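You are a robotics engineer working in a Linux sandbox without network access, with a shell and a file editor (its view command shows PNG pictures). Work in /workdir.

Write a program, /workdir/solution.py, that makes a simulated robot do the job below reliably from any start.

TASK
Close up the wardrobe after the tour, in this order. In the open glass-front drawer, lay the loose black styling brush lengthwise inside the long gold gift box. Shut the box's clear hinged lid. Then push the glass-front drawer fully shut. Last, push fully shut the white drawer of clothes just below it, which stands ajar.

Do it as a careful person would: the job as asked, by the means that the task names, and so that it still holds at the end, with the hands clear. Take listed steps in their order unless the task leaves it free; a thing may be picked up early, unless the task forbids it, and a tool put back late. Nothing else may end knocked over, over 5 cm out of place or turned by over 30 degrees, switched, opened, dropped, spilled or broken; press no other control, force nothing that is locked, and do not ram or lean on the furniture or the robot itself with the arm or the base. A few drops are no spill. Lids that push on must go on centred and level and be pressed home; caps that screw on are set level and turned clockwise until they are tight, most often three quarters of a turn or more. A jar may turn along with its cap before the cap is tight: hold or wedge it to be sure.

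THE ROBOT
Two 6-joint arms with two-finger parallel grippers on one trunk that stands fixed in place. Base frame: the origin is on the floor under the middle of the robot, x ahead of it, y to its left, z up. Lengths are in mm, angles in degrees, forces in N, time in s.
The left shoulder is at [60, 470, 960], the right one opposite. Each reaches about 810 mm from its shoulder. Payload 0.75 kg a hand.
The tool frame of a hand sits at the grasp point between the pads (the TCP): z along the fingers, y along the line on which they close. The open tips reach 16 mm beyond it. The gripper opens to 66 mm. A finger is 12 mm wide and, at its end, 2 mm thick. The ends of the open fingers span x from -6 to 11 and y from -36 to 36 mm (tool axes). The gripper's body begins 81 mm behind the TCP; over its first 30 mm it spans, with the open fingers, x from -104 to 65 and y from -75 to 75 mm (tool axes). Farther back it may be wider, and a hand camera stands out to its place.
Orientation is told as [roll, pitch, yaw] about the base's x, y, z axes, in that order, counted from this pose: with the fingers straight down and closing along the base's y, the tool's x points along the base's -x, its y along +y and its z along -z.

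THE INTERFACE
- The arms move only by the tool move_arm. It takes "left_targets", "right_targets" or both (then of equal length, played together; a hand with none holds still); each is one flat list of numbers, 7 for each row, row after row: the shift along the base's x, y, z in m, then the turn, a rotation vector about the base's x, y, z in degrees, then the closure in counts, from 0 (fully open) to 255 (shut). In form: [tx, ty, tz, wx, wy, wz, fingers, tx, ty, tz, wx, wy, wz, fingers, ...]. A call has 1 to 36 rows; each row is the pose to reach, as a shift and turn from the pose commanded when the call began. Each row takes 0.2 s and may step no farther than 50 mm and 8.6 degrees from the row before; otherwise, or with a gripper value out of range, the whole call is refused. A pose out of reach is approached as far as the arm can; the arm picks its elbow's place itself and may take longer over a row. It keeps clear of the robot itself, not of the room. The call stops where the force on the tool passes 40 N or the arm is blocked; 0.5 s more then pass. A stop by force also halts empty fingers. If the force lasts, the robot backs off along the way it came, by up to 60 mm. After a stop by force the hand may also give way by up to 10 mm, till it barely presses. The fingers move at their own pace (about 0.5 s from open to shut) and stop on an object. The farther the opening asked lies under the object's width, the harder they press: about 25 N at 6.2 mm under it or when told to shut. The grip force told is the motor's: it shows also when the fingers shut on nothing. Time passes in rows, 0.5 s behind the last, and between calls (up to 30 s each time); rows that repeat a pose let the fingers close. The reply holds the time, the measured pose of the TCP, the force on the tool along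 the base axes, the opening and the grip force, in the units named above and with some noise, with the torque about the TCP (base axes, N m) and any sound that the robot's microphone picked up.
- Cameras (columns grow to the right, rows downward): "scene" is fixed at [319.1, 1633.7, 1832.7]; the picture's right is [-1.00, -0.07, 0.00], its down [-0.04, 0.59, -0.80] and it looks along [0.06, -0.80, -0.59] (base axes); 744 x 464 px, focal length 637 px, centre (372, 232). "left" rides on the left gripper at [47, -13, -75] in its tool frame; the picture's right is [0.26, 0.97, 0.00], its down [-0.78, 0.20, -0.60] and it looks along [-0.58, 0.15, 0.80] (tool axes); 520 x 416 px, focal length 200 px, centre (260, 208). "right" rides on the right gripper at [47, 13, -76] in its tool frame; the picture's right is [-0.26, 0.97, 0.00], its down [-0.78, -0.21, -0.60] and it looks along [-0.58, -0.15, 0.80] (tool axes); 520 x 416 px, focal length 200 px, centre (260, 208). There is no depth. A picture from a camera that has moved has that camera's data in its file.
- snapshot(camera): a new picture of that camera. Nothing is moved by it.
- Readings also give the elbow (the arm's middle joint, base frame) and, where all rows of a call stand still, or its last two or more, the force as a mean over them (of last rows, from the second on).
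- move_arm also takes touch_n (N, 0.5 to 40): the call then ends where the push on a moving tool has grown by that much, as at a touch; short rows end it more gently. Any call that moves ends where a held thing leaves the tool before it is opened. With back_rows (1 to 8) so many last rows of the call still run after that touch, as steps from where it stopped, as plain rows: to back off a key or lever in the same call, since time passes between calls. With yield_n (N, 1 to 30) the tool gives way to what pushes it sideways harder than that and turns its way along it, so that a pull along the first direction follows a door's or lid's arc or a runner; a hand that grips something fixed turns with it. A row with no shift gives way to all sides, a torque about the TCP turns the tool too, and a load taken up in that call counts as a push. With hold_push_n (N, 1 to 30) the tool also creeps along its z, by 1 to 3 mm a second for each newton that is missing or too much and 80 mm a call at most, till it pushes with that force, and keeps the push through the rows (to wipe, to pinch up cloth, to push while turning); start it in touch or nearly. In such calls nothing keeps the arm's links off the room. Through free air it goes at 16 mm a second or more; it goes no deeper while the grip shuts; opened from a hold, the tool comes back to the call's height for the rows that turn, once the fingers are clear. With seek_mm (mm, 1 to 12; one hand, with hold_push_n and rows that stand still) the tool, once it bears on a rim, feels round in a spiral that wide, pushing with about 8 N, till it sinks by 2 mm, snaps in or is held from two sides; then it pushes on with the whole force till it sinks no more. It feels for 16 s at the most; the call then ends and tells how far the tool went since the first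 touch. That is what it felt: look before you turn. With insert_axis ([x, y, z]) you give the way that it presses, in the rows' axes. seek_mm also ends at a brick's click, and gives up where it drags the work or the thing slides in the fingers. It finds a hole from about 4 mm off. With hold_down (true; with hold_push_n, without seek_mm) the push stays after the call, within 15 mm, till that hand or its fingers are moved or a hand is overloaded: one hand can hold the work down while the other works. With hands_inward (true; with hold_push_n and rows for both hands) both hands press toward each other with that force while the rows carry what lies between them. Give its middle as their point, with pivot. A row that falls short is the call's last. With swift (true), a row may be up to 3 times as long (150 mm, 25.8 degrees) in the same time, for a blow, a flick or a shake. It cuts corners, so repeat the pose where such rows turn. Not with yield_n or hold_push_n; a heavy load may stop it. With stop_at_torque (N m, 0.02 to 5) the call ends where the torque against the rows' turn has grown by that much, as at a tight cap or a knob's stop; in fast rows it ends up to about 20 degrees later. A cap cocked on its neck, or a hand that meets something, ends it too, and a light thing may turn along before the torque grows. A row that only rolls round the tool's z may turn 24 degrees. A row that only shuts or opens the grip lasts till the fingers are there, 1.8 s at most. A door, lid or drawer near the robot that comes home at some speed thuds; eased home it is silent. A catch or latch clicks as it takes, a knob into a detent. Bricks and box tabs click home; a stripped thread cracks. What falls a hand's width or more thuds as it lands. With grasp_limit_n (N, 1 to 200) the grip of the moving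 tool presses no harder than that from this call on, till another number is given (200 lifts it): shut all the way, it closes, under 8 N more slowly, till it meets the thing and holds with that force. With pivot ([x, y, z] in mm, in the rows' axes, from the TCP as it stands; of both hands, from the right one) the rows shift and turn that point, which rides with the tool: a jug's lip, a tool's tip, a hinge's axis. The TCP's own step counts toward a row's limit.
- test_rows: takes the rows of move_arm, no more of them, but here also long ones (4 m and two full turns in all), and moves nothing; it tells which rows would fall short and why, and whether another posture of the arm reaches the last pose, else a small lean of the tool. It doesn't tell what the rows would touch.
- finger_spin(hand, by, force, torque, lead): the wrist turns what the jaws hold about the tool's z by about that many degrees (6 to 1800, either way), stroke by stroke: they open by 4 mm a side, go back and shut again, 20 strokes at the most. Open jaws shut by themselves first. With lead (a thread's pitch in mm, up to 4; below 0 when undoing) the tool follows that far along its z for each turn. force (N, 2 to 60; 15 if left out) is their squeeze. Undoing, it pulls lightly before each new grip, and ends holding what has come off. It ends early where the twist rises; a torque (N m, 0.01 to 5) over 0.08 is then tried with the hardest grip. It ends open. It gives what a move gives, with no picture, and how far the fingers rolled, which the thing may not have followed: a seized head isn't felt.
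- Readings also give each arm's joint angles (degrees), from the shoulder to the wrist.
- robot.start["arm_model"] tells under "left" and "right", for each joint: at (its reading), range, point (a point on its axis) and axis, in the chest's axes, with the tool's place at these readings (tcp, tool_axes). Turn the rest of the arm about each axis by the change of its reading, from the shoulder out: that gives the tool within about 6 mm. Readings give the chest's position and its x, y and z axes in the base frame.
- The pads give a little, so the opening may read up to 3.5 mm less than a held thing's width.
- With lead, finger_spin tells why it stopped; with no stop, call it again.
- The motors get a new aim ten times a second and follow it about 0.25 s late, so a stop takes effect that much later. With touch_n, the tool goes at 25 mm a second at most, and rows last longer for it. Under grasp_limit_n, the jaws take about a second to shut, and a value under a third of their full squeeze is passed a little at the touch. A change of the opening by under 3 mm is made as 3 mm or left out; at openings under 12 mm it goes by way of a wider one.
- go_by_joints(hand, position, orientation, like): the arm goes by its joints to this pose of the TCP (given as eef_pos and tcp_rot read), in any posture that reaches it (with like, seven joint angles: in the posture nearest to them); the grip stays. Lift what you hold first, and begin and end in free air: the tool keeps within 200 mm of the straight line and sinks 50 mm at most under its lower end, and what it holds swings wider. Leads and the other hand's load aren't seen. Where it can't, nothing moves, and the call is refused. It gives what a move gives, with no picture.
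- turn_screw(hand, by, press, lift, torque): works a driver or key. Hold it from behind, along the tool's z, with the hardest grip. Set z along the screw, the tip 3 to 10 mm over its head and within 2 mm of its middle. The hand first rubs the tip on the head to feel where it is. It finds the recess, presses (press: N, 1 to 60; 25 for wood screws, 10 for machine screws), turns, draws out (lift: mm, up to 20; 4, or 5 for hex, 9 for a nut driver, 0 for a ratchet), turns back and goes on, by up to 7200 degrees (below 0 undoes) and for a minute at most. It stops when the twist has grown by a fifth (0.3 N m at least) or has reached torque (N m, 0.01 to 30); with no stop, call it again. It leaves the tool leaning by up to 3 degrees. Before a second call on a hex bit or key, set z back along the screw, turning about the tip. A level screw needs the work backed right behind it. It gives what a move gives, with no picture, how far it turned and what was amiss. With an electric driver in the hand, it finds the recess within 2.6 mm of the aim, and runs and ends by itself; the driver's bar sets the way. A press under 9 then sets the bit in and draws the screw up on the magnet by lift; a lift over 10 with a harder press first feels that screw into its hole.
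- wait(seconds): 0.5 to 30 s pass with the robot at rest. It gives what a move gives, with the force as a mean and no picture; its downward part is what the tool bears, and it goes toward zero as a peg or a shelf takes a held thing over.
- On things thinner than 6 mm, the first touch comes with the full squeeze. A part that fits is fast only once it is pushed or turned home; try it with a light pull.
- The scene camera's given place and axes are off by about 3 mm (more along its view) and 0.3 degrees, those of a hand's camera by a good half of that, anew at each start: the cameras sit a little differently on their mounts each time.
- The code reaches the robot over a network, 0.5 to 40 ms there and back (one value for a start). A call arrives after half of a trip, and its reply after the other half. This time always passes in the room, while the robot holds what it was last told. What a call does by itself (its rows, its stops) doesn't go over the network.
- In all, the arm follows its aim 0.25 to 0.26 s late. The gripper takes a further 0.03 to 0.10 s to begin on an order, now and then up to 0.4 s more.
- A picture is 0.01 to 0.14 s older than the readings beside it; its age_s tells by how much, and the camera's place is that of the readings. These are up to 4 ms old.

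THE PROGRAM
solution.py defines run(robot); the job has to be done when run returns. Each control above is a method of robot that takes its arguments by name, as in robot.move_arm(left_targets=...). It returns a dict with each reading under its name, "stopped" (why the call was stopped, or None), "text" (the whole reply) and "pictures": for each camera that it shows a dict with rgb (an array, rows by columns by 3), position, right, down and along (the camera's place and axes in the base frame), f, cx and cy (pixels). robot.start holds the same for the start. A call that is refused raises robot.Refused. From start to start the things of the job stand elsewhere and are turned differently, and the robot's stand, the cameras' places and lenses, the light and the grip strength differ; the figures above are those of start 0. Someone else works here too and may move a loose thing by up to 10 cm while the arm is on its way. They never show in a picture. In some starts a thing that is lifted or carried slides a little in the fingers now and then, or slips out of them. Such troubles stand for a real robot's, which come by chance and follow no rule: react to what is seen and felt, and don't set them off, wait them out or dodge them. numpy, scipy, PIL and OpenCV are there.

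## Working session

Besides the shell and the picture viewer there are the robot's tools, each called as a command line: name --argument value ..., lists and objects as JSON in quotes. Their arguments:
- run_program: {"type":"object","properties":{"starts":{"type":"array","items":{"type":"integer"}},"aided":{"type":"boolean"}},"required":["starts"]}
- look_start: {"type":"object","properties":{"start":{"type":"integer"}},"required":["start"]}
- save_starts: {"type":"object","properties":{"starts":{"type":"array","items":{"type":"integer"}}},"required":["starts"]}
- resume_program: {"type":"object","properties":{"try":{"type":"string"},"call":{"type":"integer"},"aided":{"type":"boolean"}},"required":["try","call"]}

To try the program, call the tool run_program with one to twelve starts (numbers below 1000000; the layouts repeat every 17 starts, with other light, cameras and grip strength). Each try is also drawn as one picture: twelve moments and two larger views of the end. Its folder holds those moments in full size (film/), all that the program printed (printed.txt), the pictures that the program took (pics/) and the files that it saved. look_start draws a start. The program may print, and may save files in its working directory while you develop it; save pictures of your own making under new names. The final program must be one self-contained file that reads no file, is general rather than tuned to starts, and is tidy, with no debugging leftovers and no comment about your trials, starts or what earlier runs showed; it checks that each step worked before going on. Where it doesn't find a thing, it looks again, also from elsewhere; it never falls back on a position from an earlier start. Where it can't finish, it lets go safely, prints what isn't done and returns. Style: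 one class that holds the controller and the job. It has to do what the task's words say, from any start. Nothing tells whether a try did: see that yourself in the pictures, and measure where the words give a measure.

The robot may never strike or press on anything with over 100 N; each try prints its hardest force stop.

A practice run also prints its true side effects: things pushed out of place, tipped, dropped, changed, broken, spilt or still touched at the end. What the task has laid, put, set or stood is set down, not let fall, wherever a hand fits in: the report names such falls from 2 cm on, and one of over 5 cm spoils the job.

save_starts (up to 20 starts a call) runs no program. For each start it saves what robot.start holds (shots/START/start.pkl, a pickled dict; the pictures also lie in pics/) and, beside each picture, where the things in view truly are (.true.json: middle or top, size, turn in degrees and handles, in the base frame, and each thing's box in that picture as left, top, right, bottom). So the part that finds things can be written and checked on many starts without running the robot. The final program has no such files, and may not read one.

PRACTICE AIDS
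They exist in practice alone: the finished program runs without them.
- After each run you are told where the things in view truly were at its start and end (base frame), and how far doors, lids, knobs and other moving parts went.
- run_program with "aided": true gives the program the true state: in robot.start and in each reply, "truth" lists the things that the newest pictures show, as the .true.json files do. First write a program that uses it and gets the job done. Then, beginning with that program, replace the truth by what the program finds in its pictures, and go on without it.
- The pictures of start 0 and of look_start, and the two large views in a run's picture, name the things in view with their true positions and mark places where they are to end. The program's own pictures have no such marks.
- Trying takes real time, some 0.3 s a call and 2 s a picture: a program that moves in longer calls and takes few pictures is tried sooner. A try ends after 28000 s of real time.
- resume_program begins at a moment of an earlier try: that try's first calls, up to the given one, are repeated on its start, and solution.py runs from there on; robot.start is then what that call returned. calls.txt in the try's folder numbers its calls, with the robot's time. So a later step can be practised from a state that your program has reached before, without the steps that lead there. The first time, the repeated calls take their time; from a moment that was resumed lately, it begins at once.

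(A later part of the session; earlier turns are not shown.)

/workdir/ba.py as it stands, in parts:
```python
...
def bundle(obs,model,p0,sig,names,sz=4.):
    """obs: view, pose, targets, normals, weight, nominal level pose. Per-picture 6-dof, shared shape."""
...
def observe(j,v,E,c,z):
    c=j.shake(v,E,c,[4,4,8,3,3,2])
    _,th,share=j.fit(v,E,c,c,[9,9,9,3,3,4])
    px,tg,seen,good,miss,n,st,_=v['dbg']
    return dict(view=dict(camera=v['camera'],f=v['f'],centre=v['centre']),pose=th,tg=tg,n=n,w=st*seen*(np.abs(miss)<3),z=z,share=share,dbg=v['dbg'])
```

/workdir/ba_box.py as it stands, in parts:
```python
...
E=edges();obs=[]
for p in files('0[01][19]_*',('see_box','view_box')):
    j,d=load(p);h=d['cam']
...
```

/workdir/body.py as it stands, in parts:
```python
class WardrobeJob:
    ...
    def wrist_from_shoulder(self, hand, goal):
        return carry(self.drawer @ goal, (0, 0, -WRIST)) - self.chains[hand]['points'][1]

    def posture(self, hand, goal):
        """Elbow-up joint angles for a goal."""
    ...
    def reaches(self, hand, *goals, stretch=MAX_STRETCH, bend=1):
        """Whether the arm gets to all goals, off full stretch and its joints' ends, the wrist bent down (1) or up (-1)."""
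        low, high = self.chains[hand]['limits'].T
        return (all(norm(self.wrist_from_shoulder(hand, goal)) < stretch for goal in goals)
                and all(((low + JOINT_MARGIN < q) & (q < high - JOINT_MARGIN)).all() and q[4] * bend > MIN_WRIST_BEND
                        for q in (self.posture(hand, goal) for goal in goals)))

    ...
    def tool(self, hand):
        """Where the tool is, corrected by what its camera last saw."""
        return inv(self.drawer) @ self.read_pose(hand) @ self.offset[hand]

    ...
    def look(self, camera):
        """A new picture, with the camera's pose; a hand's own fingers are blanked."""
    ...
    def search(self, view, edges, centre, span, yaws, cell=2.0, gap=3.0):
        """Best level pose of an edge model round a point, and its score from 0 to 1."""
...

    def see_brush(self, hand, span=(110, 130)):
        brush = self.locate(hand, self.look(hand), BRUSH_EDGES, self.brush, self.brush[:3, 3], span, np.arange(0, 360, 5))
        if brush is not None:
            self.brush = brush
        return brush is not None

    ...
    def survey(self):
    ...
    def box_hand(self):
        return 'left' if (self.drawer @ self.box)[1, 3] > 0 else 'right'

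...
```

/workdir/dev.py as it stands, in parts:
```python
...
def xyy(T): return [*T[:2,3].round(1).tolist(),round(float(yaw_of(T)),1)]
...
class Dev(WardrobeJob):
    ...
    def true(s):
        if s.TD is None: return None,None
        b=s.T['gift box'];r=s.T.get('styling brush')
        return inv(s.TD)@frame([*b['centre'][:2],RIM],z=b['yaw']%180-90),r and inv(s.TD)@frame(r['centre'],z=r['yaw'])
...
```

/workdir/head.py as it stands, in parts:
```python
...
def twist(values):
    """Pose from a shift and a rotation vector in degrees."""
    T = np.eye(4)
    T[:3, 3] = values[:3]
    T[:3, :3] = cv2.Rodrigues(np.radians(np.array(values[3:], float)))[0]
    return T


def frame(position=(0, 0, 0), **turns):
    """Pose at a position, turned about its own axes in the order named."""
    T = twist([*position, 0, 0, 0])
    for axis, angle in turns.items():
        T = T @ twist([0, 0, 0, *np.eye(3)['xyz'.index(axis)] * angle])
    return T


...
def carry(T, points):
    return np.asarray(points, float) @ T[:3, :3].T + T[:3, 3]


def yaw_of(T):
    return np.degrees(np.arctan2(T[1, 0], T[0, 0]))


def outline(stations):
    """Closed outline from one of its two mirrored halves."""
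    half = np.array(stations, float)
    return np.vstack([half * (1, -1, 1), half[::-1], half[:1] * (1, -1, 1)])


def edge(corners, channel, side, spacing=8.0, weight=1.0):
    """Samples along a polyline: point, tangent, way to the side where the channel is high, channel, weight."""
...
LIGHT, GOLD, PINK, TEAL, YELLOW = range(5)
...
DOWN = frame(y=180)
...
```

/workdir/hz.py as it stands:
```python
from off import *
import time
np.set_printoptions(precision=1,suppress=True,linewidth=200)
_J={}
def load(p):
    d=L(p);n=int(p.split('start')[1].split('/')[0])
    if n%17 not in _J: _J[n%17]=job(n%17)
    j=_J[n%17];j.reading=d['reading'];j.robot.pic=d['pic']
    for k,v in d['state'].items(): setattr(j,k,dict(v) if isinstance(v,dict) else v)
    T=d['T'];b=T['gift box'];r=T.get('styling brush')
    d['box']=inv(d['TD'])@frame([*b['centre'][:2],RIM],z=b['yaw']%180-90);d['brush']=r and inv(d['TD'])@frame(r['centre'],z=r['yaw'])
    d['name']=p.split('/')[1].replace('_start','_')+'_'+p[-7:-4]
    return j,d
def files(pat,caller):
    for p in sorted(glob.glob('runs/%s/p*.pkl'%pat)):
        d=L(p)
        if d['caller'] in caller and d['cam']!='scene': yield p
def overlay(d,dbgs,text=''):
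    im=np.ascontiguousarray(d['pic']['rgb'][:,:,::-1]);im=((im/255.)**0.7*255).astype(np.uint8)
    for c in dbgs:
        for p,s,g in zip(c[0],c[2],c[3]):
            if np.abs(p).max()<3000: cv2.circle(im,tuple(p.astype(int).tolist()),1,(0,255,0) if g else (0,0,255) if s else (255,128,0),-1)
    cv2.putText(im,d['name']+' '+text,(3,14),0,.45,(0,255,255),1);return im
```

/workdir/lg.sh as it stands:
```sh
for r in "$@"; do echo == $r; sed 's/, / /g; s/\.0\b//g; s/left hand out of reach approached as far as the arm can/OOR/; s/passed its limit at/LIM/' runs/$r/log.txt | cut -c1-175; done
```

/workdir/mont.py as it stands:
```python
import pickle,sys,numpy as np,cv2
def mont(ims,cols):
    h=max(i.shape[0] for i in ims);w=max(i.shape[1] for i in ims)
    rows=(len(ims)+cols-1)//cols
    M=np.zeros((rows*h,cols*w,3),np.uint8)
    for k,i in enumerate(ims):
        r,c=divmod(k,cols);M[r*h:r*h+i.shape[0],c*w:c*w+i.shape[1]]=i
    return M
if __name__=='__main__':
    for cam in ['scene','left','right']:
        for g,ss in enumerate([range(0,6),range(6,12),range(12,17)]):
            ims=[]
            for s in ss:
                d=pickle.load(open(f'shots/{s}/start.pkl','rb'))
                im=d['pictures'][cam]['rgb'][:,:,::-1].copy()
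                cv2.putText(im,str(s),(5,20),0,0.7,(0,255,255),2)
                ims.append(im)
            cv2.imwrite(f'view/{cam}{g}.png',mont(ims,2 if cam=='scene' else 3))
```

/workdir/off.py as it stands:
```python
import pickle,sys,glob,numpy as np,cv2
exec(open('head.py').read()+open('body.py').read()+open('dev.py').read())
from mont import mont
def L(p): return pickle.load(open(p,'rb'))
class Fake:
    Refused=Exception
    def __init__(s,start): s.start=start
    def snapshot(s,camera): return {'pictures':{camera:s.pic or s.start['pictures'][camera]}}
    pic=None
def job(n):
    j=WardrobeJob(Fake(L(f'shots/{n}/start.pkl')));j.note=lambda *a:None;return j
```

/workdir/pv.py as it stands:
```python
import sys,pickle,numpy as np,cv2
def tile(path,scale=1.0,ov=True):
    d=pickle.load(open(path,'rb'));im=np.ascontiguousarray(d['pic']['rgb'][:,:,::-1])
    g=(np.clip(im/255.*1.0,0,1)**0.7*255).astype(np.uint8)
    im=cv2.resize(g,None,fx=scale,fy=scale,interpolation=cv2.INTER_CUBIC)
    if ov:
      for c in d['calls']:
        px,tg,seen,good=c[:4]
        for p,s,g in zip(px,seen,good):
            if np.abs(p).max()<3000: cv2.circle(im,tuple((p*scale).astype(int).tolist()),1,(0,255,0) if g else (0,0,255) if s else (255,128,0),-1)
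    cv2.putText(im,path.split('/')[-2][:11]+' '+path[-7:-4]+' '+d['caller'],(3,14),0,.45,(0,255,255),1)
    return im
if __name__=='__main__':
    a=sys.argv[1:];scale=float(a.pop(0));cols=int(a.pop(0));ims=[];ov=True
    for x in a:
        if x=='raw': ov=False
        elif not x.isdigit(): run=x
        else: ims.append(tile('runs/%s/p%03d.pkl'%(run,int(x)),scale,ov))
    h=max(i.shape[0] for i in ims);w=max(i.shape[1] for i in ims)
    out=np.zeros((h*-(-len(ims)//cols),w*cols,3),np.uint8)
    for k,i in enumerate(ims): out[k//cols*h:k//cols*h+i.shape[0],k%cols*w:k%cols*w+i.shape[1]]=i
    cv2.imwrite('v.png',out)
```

```bash
cd /workdir && python -c "
import json
for t in json.load(open('shots/0/pics/000_scene.true.json'))['things']: print(t)
" | cut -c1-360; cat > lay.py <<'E'
from off import *
import json
for n in range(17):
    T={t['name']:t for t in json.load(open(f'shots/{n}/pics/000_scene.true.json'))['things']}
    t=T['glass-front drawer'];o=np.array(t['handles'][0],float);c=np.array(t['centre']);a=np.degrees(np.arctan2(*(c-o)[1::-1]));o[2]=0;TD=frame(o,z=a)@frame((2,0,0))
    f=lambda k:xyy(inv(TD)@frame(T[k]['centre'],z=T[k]['yaw'])) if k in T else None
    print(n,'TD',xyy(TD),'open',t['now'],'box',f('gift box'),'brush',f('styling brush'),'masc',f('mascara tube'),'hp',f('headphones'),'shL',carry(inv(TD),(60,470,960)).round()[:2])
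E
python lay.py
```

```text
{'name': 'styling brush', 'centre': [409.0, 519.0, 705.0], 'size': [198.0, 58.0, 38.0], 'yaw': -105.0, 'tilt': 0, 'foot_top_z': [686.0, 724.0], 'box': [344, 298, 381, 357]}
{'name': 'gift box', 'centre': [347.0, 149.0, 717.0], 'size': [218.0, 94.0, 62.0], 'yaw': -95.0, 'tilt': 0, 'foot_top_z': [686.0, 748.0], 'box': [374, 203, 416, 267]}
{'name': 'gift box lid', 'centre': [410.0, 142.0, 794.0], 'handles': [[420.0, 72.0, 837.0]], 'moves': 'turns', 'axis': [0.09, 1.0, 0.0], 'pivot': [394.0, 145.0, 749.0], 'now': 110.0, 'shut_open': [0.0, 130.0], 'box': [362, 177, 385, 246]}
{'name': 'glass-front drawer', 'centre': [596.0, 461.0, 709.0], 'handles': [[313.0, 487.0, 826.0]], 'moves': 'slides', 'axis': [-1.0, 0.09, 0.0], 'now': 360.0, 'shut_open': [0.0, 420.0], 'box': [182, 174, 425, 464]}
{'name': 'sweater drawer', 'centre': [827.0, 440.0, 523.0], 'handles': [[587.0, 462.0, 632.0]], 'moves': 'slides', 'axis': [-1.0, 0.09, 0.0], 'now': 90.0, 'shut_open': [0.0, 420.0]}
{'name': 'headphones', 'centre': [607.0, 114.0, 722.0], 'size': [165.0, 183.0, 73.0], 'yaw': -95.0, 'tilt': 0, 'foot_top_z': [686.0, 759.0], 'handles': [[692.0, 106.0, 703.0]], 'box': [279, 200, 343, 242]}
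{'name': 'mascara tube', 'centre': [361.0, 276.0, 694.0], 'size': [17.0, 85.0, 17.0], 'yaw': -94.0, 'tilt': 0, 'foot_top_z': [686.0, 703.0], 'box': [374, 262, 405, 272]}
0 TD [315.0, 486.8, -5.2] open 360.0 box [62.8, -333.5, -89.8] brush [90.7, 40.6, -99.8] masc [65.1, -205.7, -88.8] hp [324.9, -344.5, -89.8] shL [-252.  -40.]
1 TD [248.0, 238.2, 5.0] open 360.0 box [62.9, -334.0, -90.0] brush [72.7, 50.6, -109.0] masc [65.2, -205.7, -89.0] hp [325.0, -344.1, -90.0] shL [-167.  247.]
2 TD [263.0, 202.2, 5.2] open 360.0 box [62.8, -333.3, -90.2] brush [76.8, 49.0, 126.8] masc [64.4, -205.9, -89.2] hp [324.8, -345.3, -90.2] shL [-178.  285.]
3 TD [246.0, 201.1, 2.2] open 360.0 box [63.1, -333.8, -90.2] brush [117.3, 109.5, 106.8] masc [65.1, -205.8, -89.2] hp None shL [-175.  276.]
4 TD [274.0, 301.9, -3.6] open 360.0 box [62.2, -333.6, -90.4] brush [94.0, 66.2, -75.4] masc [65.2, -206.2, -89.4] hp [324.5, -345.0, -90.4] shL [-224.  154.]
5 TD [251.0, 190.1, 2.6] open 360.0 box [62.8, -334.3, -89.6] brush [124.8, 14.2, -91.6] masc [64.6, -206.3, -88.6] hp [324.6, -345.3, -89.6] shL [-178.  288.]
6 TD [256.0, 206.1, 2.2] open 360.0 box [63.1, -333.8, -90.2] brush [100.1, 78.1, 64.8] masc [65.1, -205.8, -89.2] hp [324.9, -344.9, -90.2] shL [-186.  271.]
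7 TD [236.0, 236.2, 6.5] open 360.0 box [62.8, -333.4, -90.5] brush [70.0, 67.3, 114.5] masc [65.2, -205.9, -89.5] hp [325.2, -345.1, -90.5] shL [-149.  252.]
8 TD [249.0, 230.1, 2.6] open 360.0 box [61.8, -333.3, -89.6] brush [75.1, 44.5, -96.6] masc [64.7, -205.3, -88.6] hp [324.6, -345.3, -89.6] shL [-178.  248.]
9 TD [232.0, 258.2, 6.3] open 360.0 box [62.0, -333.0, -90.3] brush [75.6, 46.8, 105.7] masc [64.9, -205.5, -89.3] hp [324.2, -345.7, -90.3] shL [-148.  229.]
10 TD [238.0, 240.1, 3.0] open 360.0 box [61.5, -332.8, -90.0] brush [104.0, 35.4, -115.0] masc [64.2, -205.8, -89.0] hp [324.2, -344.7, -90.0] shL [-166.  239.]
11 TD [256.0, 194.2, 6.9] open 360.0 box [95.3, -339.0, -90.9] brush [122.5, 88.8, 85.1] masc [66.0, -205.6, -88.9] hp None shL [-162.  297.]
12 TD [249.0, 200.1, 2.4] open 360.0 box [62.0, -334.0, -90.4] brush [110.2, 72.3, 102.6] masc [64.4, -206.0, -89.4] hp [324.7, -345.1, -90.4] shL [-177.  278.]
13 TD [263.0, 412.9, -2.0] open 360.0 box [61.8, -333.0, -90.0] brush [88.2, 82.2, 127.0] masc [64.3, -205.8, -89.0] hp [324.4, -345.7, -90.0] shL [-205.   50.]
14 TD [222.0, 184.0, 0.6] open 360.0 box [62.5, -333.7, -89.6] brush [114.9, -6.2, -102.6] masc [64.8, -205.7, -88.6] hp [324.4, -345.5, -89.6] shL [-159.  288.]
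15 TD [248.0, 274.2, 5.2] open 360.0 box [62.8, -333.3, -90.2] brush [81.7, 58.6, -92.2] masc [65.4, -206.0, -89.2] hp [325.9, -344.4, -90.2] shL [-169.  212.]
16 TD [277.0, 262.2, 5.9] open 360.0 box [62.4, -333.3, -89.9] brush [96.1, 55.3, -113.9] masc [65.4, -205.9, -88.9] hp None shL [-195.  229.]
```

```bash
cd /workdir && python pv.py 1 3 011_start1 2 4 6 9 13 15 16 17 19
```

```text
(no output)
```

View /workdir/v.png

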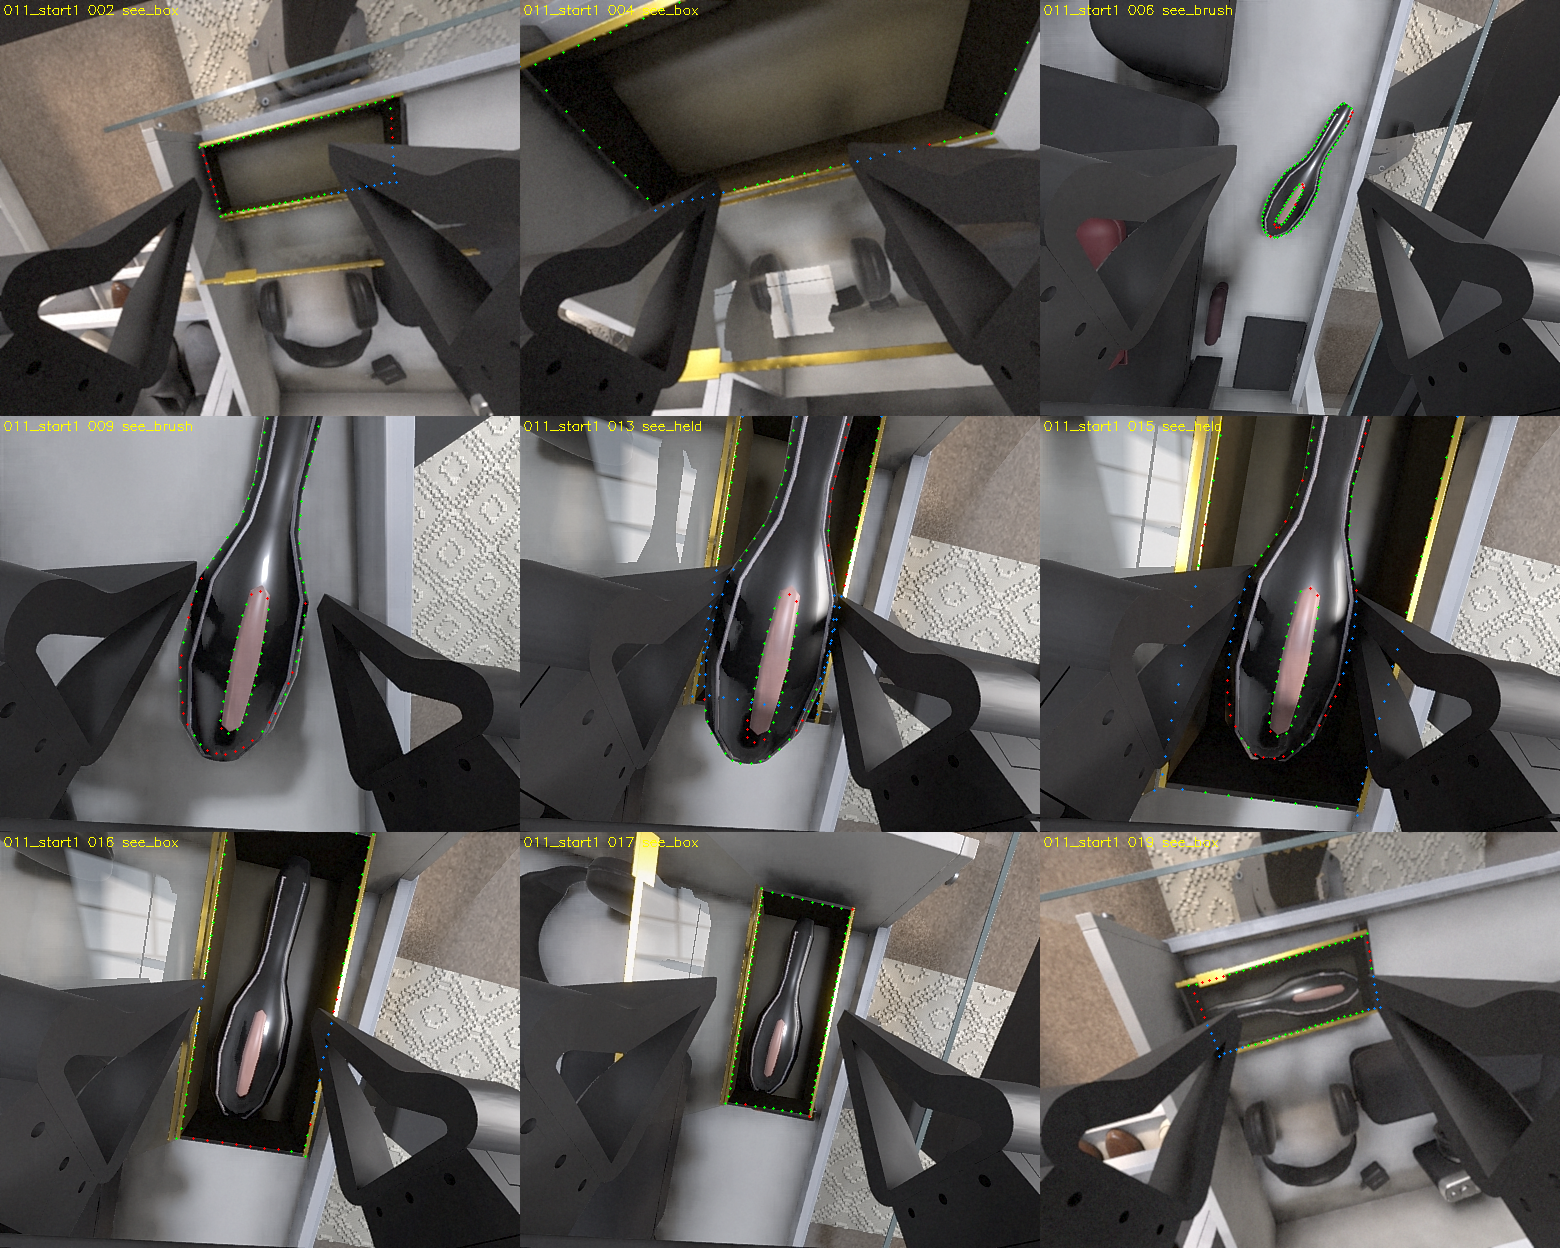

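```bash
cd /workdir && cat > ba_brush.py <<'E'
from ba import *
names='L w0 x1 w1 x2 w2 x3 w3 x4 w4 x5 w5 x6 w6 w7 zh zn ze s0 s1 sw1 sw2 s3 sw3 s4 z0 z2 z4 bl bp'.split()
p0=[97,11,-78,23,-48,28,-12,25,14,13,33,11,80,12,7.5,6,6,6,-77,-74,5,6,-12,5,-9,17,19,17,.6,.3]
sg=[2,3,3,2,3,2,3,2,3,2,3,2,3,2,3,4,4,4,4,4,2,2,4,2,4,2,.3,2,.5,.5]
def shape(p):
    L,w0,x1,w1,x2,w2,x3,w3,x4,w4,x5,w5,x6,w6,w7,zh,zn,ze,s0,s1,sw1,sw2,s3,sw3,s4,z0,z2,z4,bl,bp=p
    O=outline([(-L,w0,zh),(x1,w1,zh),(x2,w2,zh),(x3,w3,zh),(x4,w4,zn),(x5,w5,zn),(x6,w6,ze),(L,w7,ze)])
    S=outline([(s0,1.5,z0),(s1,sw1,z0),(-46,sw2,z2),(s3,sw3,z4),(s4,1.5,z4)])
    return O,S
def cnt(P,sp): return [max(1,round(norm(b-a)/sp)) for a,b in zip(P[:-1],P[1:])]
C=[cnt(P,sp) for P,sp in zip(shape(p0),(6,5))]
def pts(P,c): return np.array([a+(b-a)*(i+.5)/n for a,b,n in zip(P[:-1],P[1:],c) for i in range(n)])
def model(p):
    O,S=shape(p);A,B=pts(O,C[0]),pts(S,C[1]);return np.vstack([A,B]),np.r_[[p[-2]]*len(A),[p[-1]]*len(B)]
O,S=shape(p0);E=np.vstack([edge(O,LIGHT,1,6),edge(S,PINK,-1,5)])
p=p0
data=[]
for f in files('0[01][19]_*',('see_brush',)):
    j,d=load(f);h=d['cam']
    if d['T']['styling brush']['tilt']>1 or abs(d['brush'][2,3]-705)>1: continue
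    j.offset[h]=np.eye(4);v=j.look(h)
    c,sc=j.search(v,E,d['brush'][:3,3],(30,30),yaw_of(d['brush'])+np.arange(-8,9,4))
    data.append((j,v,c,d['name'],j.tool(h)[2,3]))
for rnd in range(2):
    obs=[];E[:,:3]=model(p)[0]
    for j,v,c,name,tz in data:
        o=observe(j,v,E,c,705);o['name']=name;o['tz']=tz
        if o['share']>.7: obs.append(o)
    print(len(data),len(obs),np.mean([o['share'] for o in obs]))
    p,X=bundle(obs,model,p0,sg,names,sz=6)
z=np.array([(o['tz'],(o['pose']@twist(x))[2,3]-705) for o,x in zip(obs,X)])
for a,b in((700,740),(740,800),(800,870),(870,999)): m=(z[:,0]>a)&(z[:,0]<=b);print(a,m.sum(),z[m,1].mean(),z[m,1].std())
E
time python ba_brush.py
```

```text
101 97 0.8915174363673216
rms 0.62 L 96.9±0.4 w0 10.0±0.2 x1 -79.1±0.5 w1 21.7±0.2 x2 -49.3±0.5 w2 26.9±0.2 x3 -14.1±0.4 w3 24.1±0.2 x4 12.6±0.5 w4 12.6±0.2 x5 30.3±0.9 w5 10.0±0.1 x6 80.4±0.7 w6 11.6±0.1 w7 7.1±0.2 zh 5.3±0.5 zn 4.2±0.6 ze 3.7±0.8 s0 -74.6±0.4 s1 -71.5±0.4 sw1 3.8±0.1 sw2 5.6±0.1 s3 -15.6±0.4 sw3 4.1±0.1 s4 -12.1±0.4 z0 17.7±0.4 z2 18.9±0.3 z4 17.9±0.4 bl -0.7±0.1 bp 1.2±0.1
101 91 0.8732128062968523
rms 0.62 L 97.1±0.4 w0 9.6±0.2 x1 -79.3±0.5 w1 21.7±0.2 x2 -49.0±0.5 w2 26.9±0.2 x3 -13.7±0.4 w3 24.0±0.2 x4 13.1±0.5 w4 12.6±0.2 x5 30.2±0.9 w5 9.9±0.1 x6 80.4±0.7 w6 11.6±0.1 w7 6.8±0.2 zh 5.4±0.5 zn 4.4±0.6 ze 4.3±0.8 s0 -73.9±0.4 s1 -70.7±0.4 sw1 3.7±0.1 sw2 5.5±0.1 s3 -16.0±0.4 sw3 4.1±0.1 s4 -12.3±0.4 z0 17.5±0.4 z2 19.0±0.3 z4 17.7±0.4 bl -0.7±0.1 bp 1.3±0.1
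700 22 0.37035828046540265 2.214385411120041
740 25 -0.1055051150111558 2.7633701739276235
800 25 -1.1636767014241922 3.753635181924564
870 19 0.3273568718158769 2.1209395889766256
real	0m33.170s
user	0m26.895s
sys	0m6.897s
```

```bash
cd /workdir && cat > t2.py <<'E'
from off import *
np.set_printoptions(suppress=True,linewidth=200)
for n in (0,13,4,1,14,11,7):
    j=job(n);j.survey()
    if n==0: print(j.chains['left']['limits'].T, j.chains['right']['limits'].T)
    print(n,j.box_hand(),xyy(j.box),xyy(j.brush))
    for h in ('left','right'):
      s=1 if h=='left' else -1
      for z in (90,-90):
        g=j.box@frame((20,20*s,130),x=-28*s,z=z)@DOWN
        print('   ',h,z,'toolx',g[:3,0].round(1),j.posture(h,g).round(),round(norm(j.wrist_from_shoulder(h,g))),j.reaches(h,g))
E
python t2.py; sh lg.sh 011_start2 | head -40 | cut -c1-150
```

```text
[[-175. -104.    2. -175. -105. -175.]
 [ 175.   70.  178.  175.  126.  175.]] [[-175. -104.    2. -175. -105. -175.]
 [ 175.   70.  178.  175.  126.  175.]]
0 left [64.0, -334.0, 0.0] [91.0, 52.0, -102.0]
    left 90 toolx [-0.  -0.9  0.5] [ 35.  19. 106.  35.  46.  98.] 409 True
    left -90 toolx [-0.   0.9 -0.5] [ 36.  19. 106.  34.  46. -82.] 409 True
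    right 90 toolx [-0.  -0.9 -0.5] [ 58.  52.  46.  15.  57. -33.] 578 False
    right -90 toolx [-0.   0.9  0.5] [ 58.  52.  46.  15.  57. 147.] 578 False
13 left [64.0, -334.0, 0.0] [91.0, 92.0, 126.0]
    left 90 toolx [-0.  -0.9  0.5] [ 47.  19. 105.  32.  39. 113.] 414 True
    left -90 toolx [-0.   0.9 -0.5] [ 47.  19. 105.  31.  40. -67.] 414 True
    right 90 toolx [-0.  -0.9 -0.5] [ 58.  34.  80.  20.  43. -42.] 501 True
    right -90 toolx [-0.   0.9  0.5] [ 58.  34.  80.  20.  43. 138.] 501 True
4 right [62.0, -334.0, 0.0] [97.0, 58.0, -72.0]
    left 90 toolx [-0.  -0.9  0.5] [ 53.  31.  85.  25.  45. 125.] 485 True
    left -90 toolx [-0.   0.9 -0.5] [ 53.  31.  85.  25.  45. -55.] 485 True
    right 90 toolx [-0.  -0.9 -0.5] [ 51.  23.  99.  27.  38. -54.] 437 True
    right -90 toolx [-0.   0.9  0.5] [ 51.  23.  99.  27.  38. 126.] 437 True
1 right [64.0, -334.0, 0.0] [77.0, 62.0, -108.0]
    left 90 toolx [-0.  -0.9  0.5] [ 58.  44.  62.  16.  50. 145.] 547 True
    left -90 toolx [-0.   0.9 -0.5] [ 58.  44.  62.  16.  50. -35.] 547 True
    right 90 toolx [-0.  -0.9 -0.5] [ 40.  19. 105.  34.  44. -77.] 413 True
    right -90 toolx [-0.   0.9  0.5] [ 40.  19. 105.  34.  44. 103.] 413 True
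14 right [62.0, -334.0, 0.0] [117.0, 2.0, -102.0]
    left 90 toolx [-0.  -0.9  0.5] [ 64.  52.  47.  14.  57. 150.] 577 False
    left -90 toolx [-0.   0.9 -0.5] [ 64.  52.  47.  14.  57. -30.] 577 False
    right 90 toolx [-0.  -0.9 -0.5] [ 38.   7. 124.  38.  38. -81.] 337 True
    right -90 toolx [-0.   0.9  0.5] [ 38.   7. 124.  38.  38.  99.] 337 True
11 right [94.0, -334.0, 0.0] [123.0, 88.0, 84.0]
    left 90 toolx [-0.  -0.9  0.5] [ 55.  60.  30.  14.  65. 149.] 598 False
    left -90 toolx [-0.   0.9 -0.5] [ 55.  60.  30.  14.  65. -31.] 598 False
    right 90 toolx [-0.  -0.9 -0.5] [ 32.  24.  97.  33.  51. -84.] 442 True
    right -90 toolx [-0.   0.9  0.5] [32. 24. 97. 33. 51. 96.] 442 True
7 right [62.0, -334.0, 0.0] [73.0, 76.0, 114.0]
    left 90 toolx [-0.  -0.9  0.5] [ 57.  42.  66.  16.  48. 146.] 538 True
    left -90 toolx [-0.   0.9 -0.5] [ 57.  42.  66.  16.  48. -34.] 538 True
    right 90 toolx [-0.  -0.9 -0.5] [ 41.  21. 103.  33.  45. -78.] 423 True
    right -90 toolx [-0.   0.9  0.5] [ 41.  21. 103.  33.  45. 102.] 423 True
== 011_start2
  2 r box z915 sc 0.42 gl 0.038 sh 0.92 [71.8 -314.9 0.1] true [62.8 -333.3 -0.2] off [5.2 0.3 -16.3 0 -0.3 1]
  3 r box z873 sc 0.52 gl 0.000 sh 0.84 [60.6 -334.5 0.8] true [62.8 -333.3 -0.2] off [6.9 2.2 -9.9 -0.8 0.2 1.1]
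  4 r box z785 sc 0.31 gl 0.000 sh 0.89 [47.9 -328.4 1.8] true [62.8 -333.3 -0.2] off [11.3 -1.8 -6 0.8 1.8 1]
  > after push 17.9 [139.9 -326.3 755.6] F [-13.9 -11.9 4.8] w 66 q [48 -5 49] box [120.2 -331.6 -0.2] t0 lid 130 brush [76.8 49 126.8 705] t0
  5 r box z918 sc 0.51 gl 0.033 sh 0.96 [127.6 -328.3 0.1] true [120.2 -331.6 -0.2] off [5.5 2.4 -13.4 -0.4 -0.5 0]
  6 l brush z886 sc 0.71 gl 0.061 sh 0.79 [77.9 43.7 127.5] true [76.8 49 126.8] off [0.6 -2.9 -0 1.1 0.3 2.1]
PLAN direct False end -1 tilt -5 lean 5 room 17
  7 l brush z851 sc 0.75 gl 0.050 sh 0.89 [76.4 42.7 129] true [76.8 49 126.8] off [5.1 -0.2 -3 0.1 2.2 0.3]
  8 l brush z763 sc 0.75 gl 0.000 sh 0.82 [76.6 43.3 129.1] true [76.8 49 126.8] off [6.3 2 -3.2 -0.2 2.4 0.3]
  9 l brush z717 sc 0.63 gl 0.000 sh 0.47 False true [76.8 49 126.8] off [6.3 2 -3.2 -0.2 2.4 0.3]
 10 l brush z890 sc 0.71 gl 0.063 sh 0.84 [77 45.3 127.6] true [76.8 49 126.8] off [-0.1 -3.2 -0.1 1 -0 1.5]
PLAN direct False end -1 tilt -5 lean 10 room 20
 11 l brush z853 sc 0.77 gl 0.051 sh 0.87 [76.7 43.1 128.7] true [76.8 49 126.8] off [4.5 -0.2 -2.8 0.5 2.2 0.6]
 12 l brush z763 sc 0.71 gl 0.000 sh 0.74 [76.5 43.9 128.7] true [76.8 49 126.8] off [7.9 1.6 -4.8 0.2 3 0.6]
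 13 l brush z715 sc 0.62 gl 0.000 sh 0.61 [76.5 44.6 128.7] true [76.8 49 126.8] off [8.9 1.8 -3 0.4 2.7 0.4]
  > before grip 53.4 [89.5 31.9 717.9] F [11.8 -7.6 -9.7] w 66 q [37 12 43] box [120.2 -331.6 -0.2] t0 lid 130 brush [76.8 49 126.8 705] t0
 14 held sh 0.52 w 51.4 [-1.1 -0.4 3.8 -1.4 0.4 -0.5]
  > lifted 56.1 [93.3 30 786] F [-3.4 0.6 -10.8] w 51.4 q [28 10 54] box [120.2 -331.6 -0.2] t0 lid 130 brush [80.7 47.6 126.8 773] t0
 15 held sh 0.51 w 51.4 [0.1 -0.5 0.4 -0.5 0.2 0.1]
 16 held sh 0.57 w 51.4 [-0.4 0.4 -0.1 -0.3 -0.2 0.2]
  > aside 60.3 [93.9 65.4 718.6] F [-11.2 6.1 8.6] w 51.4 q [38 1 48] box [120.2 -331.6 -0.2] t0 lid 130 brush [96.3 86.4 88.8 705] t1
 17 l brush z892 sc 0.87 gl 0.064 sh 0.93 [96.1 80.2 89.8] true [96.3 86.4 88.8] off [0.4 -3.1 0.4 1.1 0.2 1.3]
PLAN direct True end 1 tilt 35 lean -0 room 17
 18 l brush z849 sc 0.85 gl 0.029 sh 0.93 [95 87.6 91.1] true [96.3 86.4 88.8] off [0.7 2 -3.1 -0.6 -0.6 -0.1]
 19 l brush z761 sc 0.86 gl 0.000 sh 0.87 [95.4 87.5 91.4] true [96.3 86.4 88.8] off [-0.3 1.2 -2.7 -0.6 -0.9 0.1]
 20 l brush z715 sc 0.67 gl 0.000 sh 0.83 [95.4 88.4 91.4] true [96.3 86.4 88.8] off [-1.9 1 -2.7 -0.6 -0.6 0.1]
  > before grip 81.1 [96.8 64 715] F [10.1 -11.2 -10.1] w 66 q [48 -23 68] box [120.2 -331.6 -0.2] t0 lid 130 brush [96.3 86.4 88.8 705] t0
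 21 held sh 0.76 w 52.3 [0.5 -1.8 -2.3 1.5 -0.1 -1]
  > lifted 83.9 [96.6 63.2 782.7] F [9.4 -8.2 -10.3] w 52.3 q [38 -21 75] box [120.2 -331.6 -0.2] t0 lid 130 brush [99.3 86.1 87.8 773] t0
 22 held sh 0.79 w 52.3 [-0.7 0.3 2.4 -2.5 0.4 0.3]
 23 held sh 0.63 w 52.3 [-0.3 -0.1 1 0.9 0.5 -0.4]
 24 held sh 0.67 w 51.9 [-2.1 0.6 -1 4.6 0.1 0.8]
 24 l box z793 sc 0.37 gl 0.000 sh 0.94 [118.5 -328.9 1.6] true [120.2 -331.6 -0.2] off [0.4 -0.8 0.3 0.3 0.2 0.4]
 25 held sh 0.70 w 51.9 [0.6 0.1 -0.1 0 0.2 0.1]
 25 l box z775 sc 0.34 gl 0.000 sh 0.91 [118.6 -328.4 1.5] true [120.2 -331.6 -0.2] off [2.4 -0.4 0.2 0.2 0.5 0.3]
 26 held sh 0.69 w 51.9 [3.1 -0.5 0.5 -1.9 -0.2 0.3]
 26 l box z742 sc 0.36 gl 0.000 sh 0.83 [118.2 -328 1.9] true [116.3 -330.2 0.8] off [2.6 -2.2 1.9 0.6 0.6 0.9]
  > lay 103.6 [118.2 -303.9 745.8] F [-3.8 3.9 -9.6] w 51.9 q [60 30 31] box [113.4 -328.9 1.8] t0 lid 130 brush [115.2 -331.1 -90.2 740] t8
  > released 105 [118.9 -304.9 749.2] F [0.6 -2.6 -9] w 59.9 q [60 30 31] box [113.4 -328.9 1.8] t0 lid 130 brush [117.2 -331.3 -92.2 725] t0
```

```bash
cd /workdir && python pv.py 0.75 4 raw 011_start1 20 21 22 23 011_start1 24 25 011_start14 34 35 011_start14 36 37 38 39; ls runs/011_start1 | tr '\n' ' '
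```

```text
calls.txt film film.png log.txt p001.pkl p002.pkl p003.pkl p004.pkl p005.pkl p006.pkl p007.pkl p008.pkl p009.pkl p010.pkl p011.pkl p012.pkl p013.pkl p014.pkl p015.pkl p016.pkl p017.pkl p018.pkl p019.pkl p020.pkl p021.pkl p022.pkl p023.pkl p024.pkl p025.pkl pics printed.txt solution.py 
```

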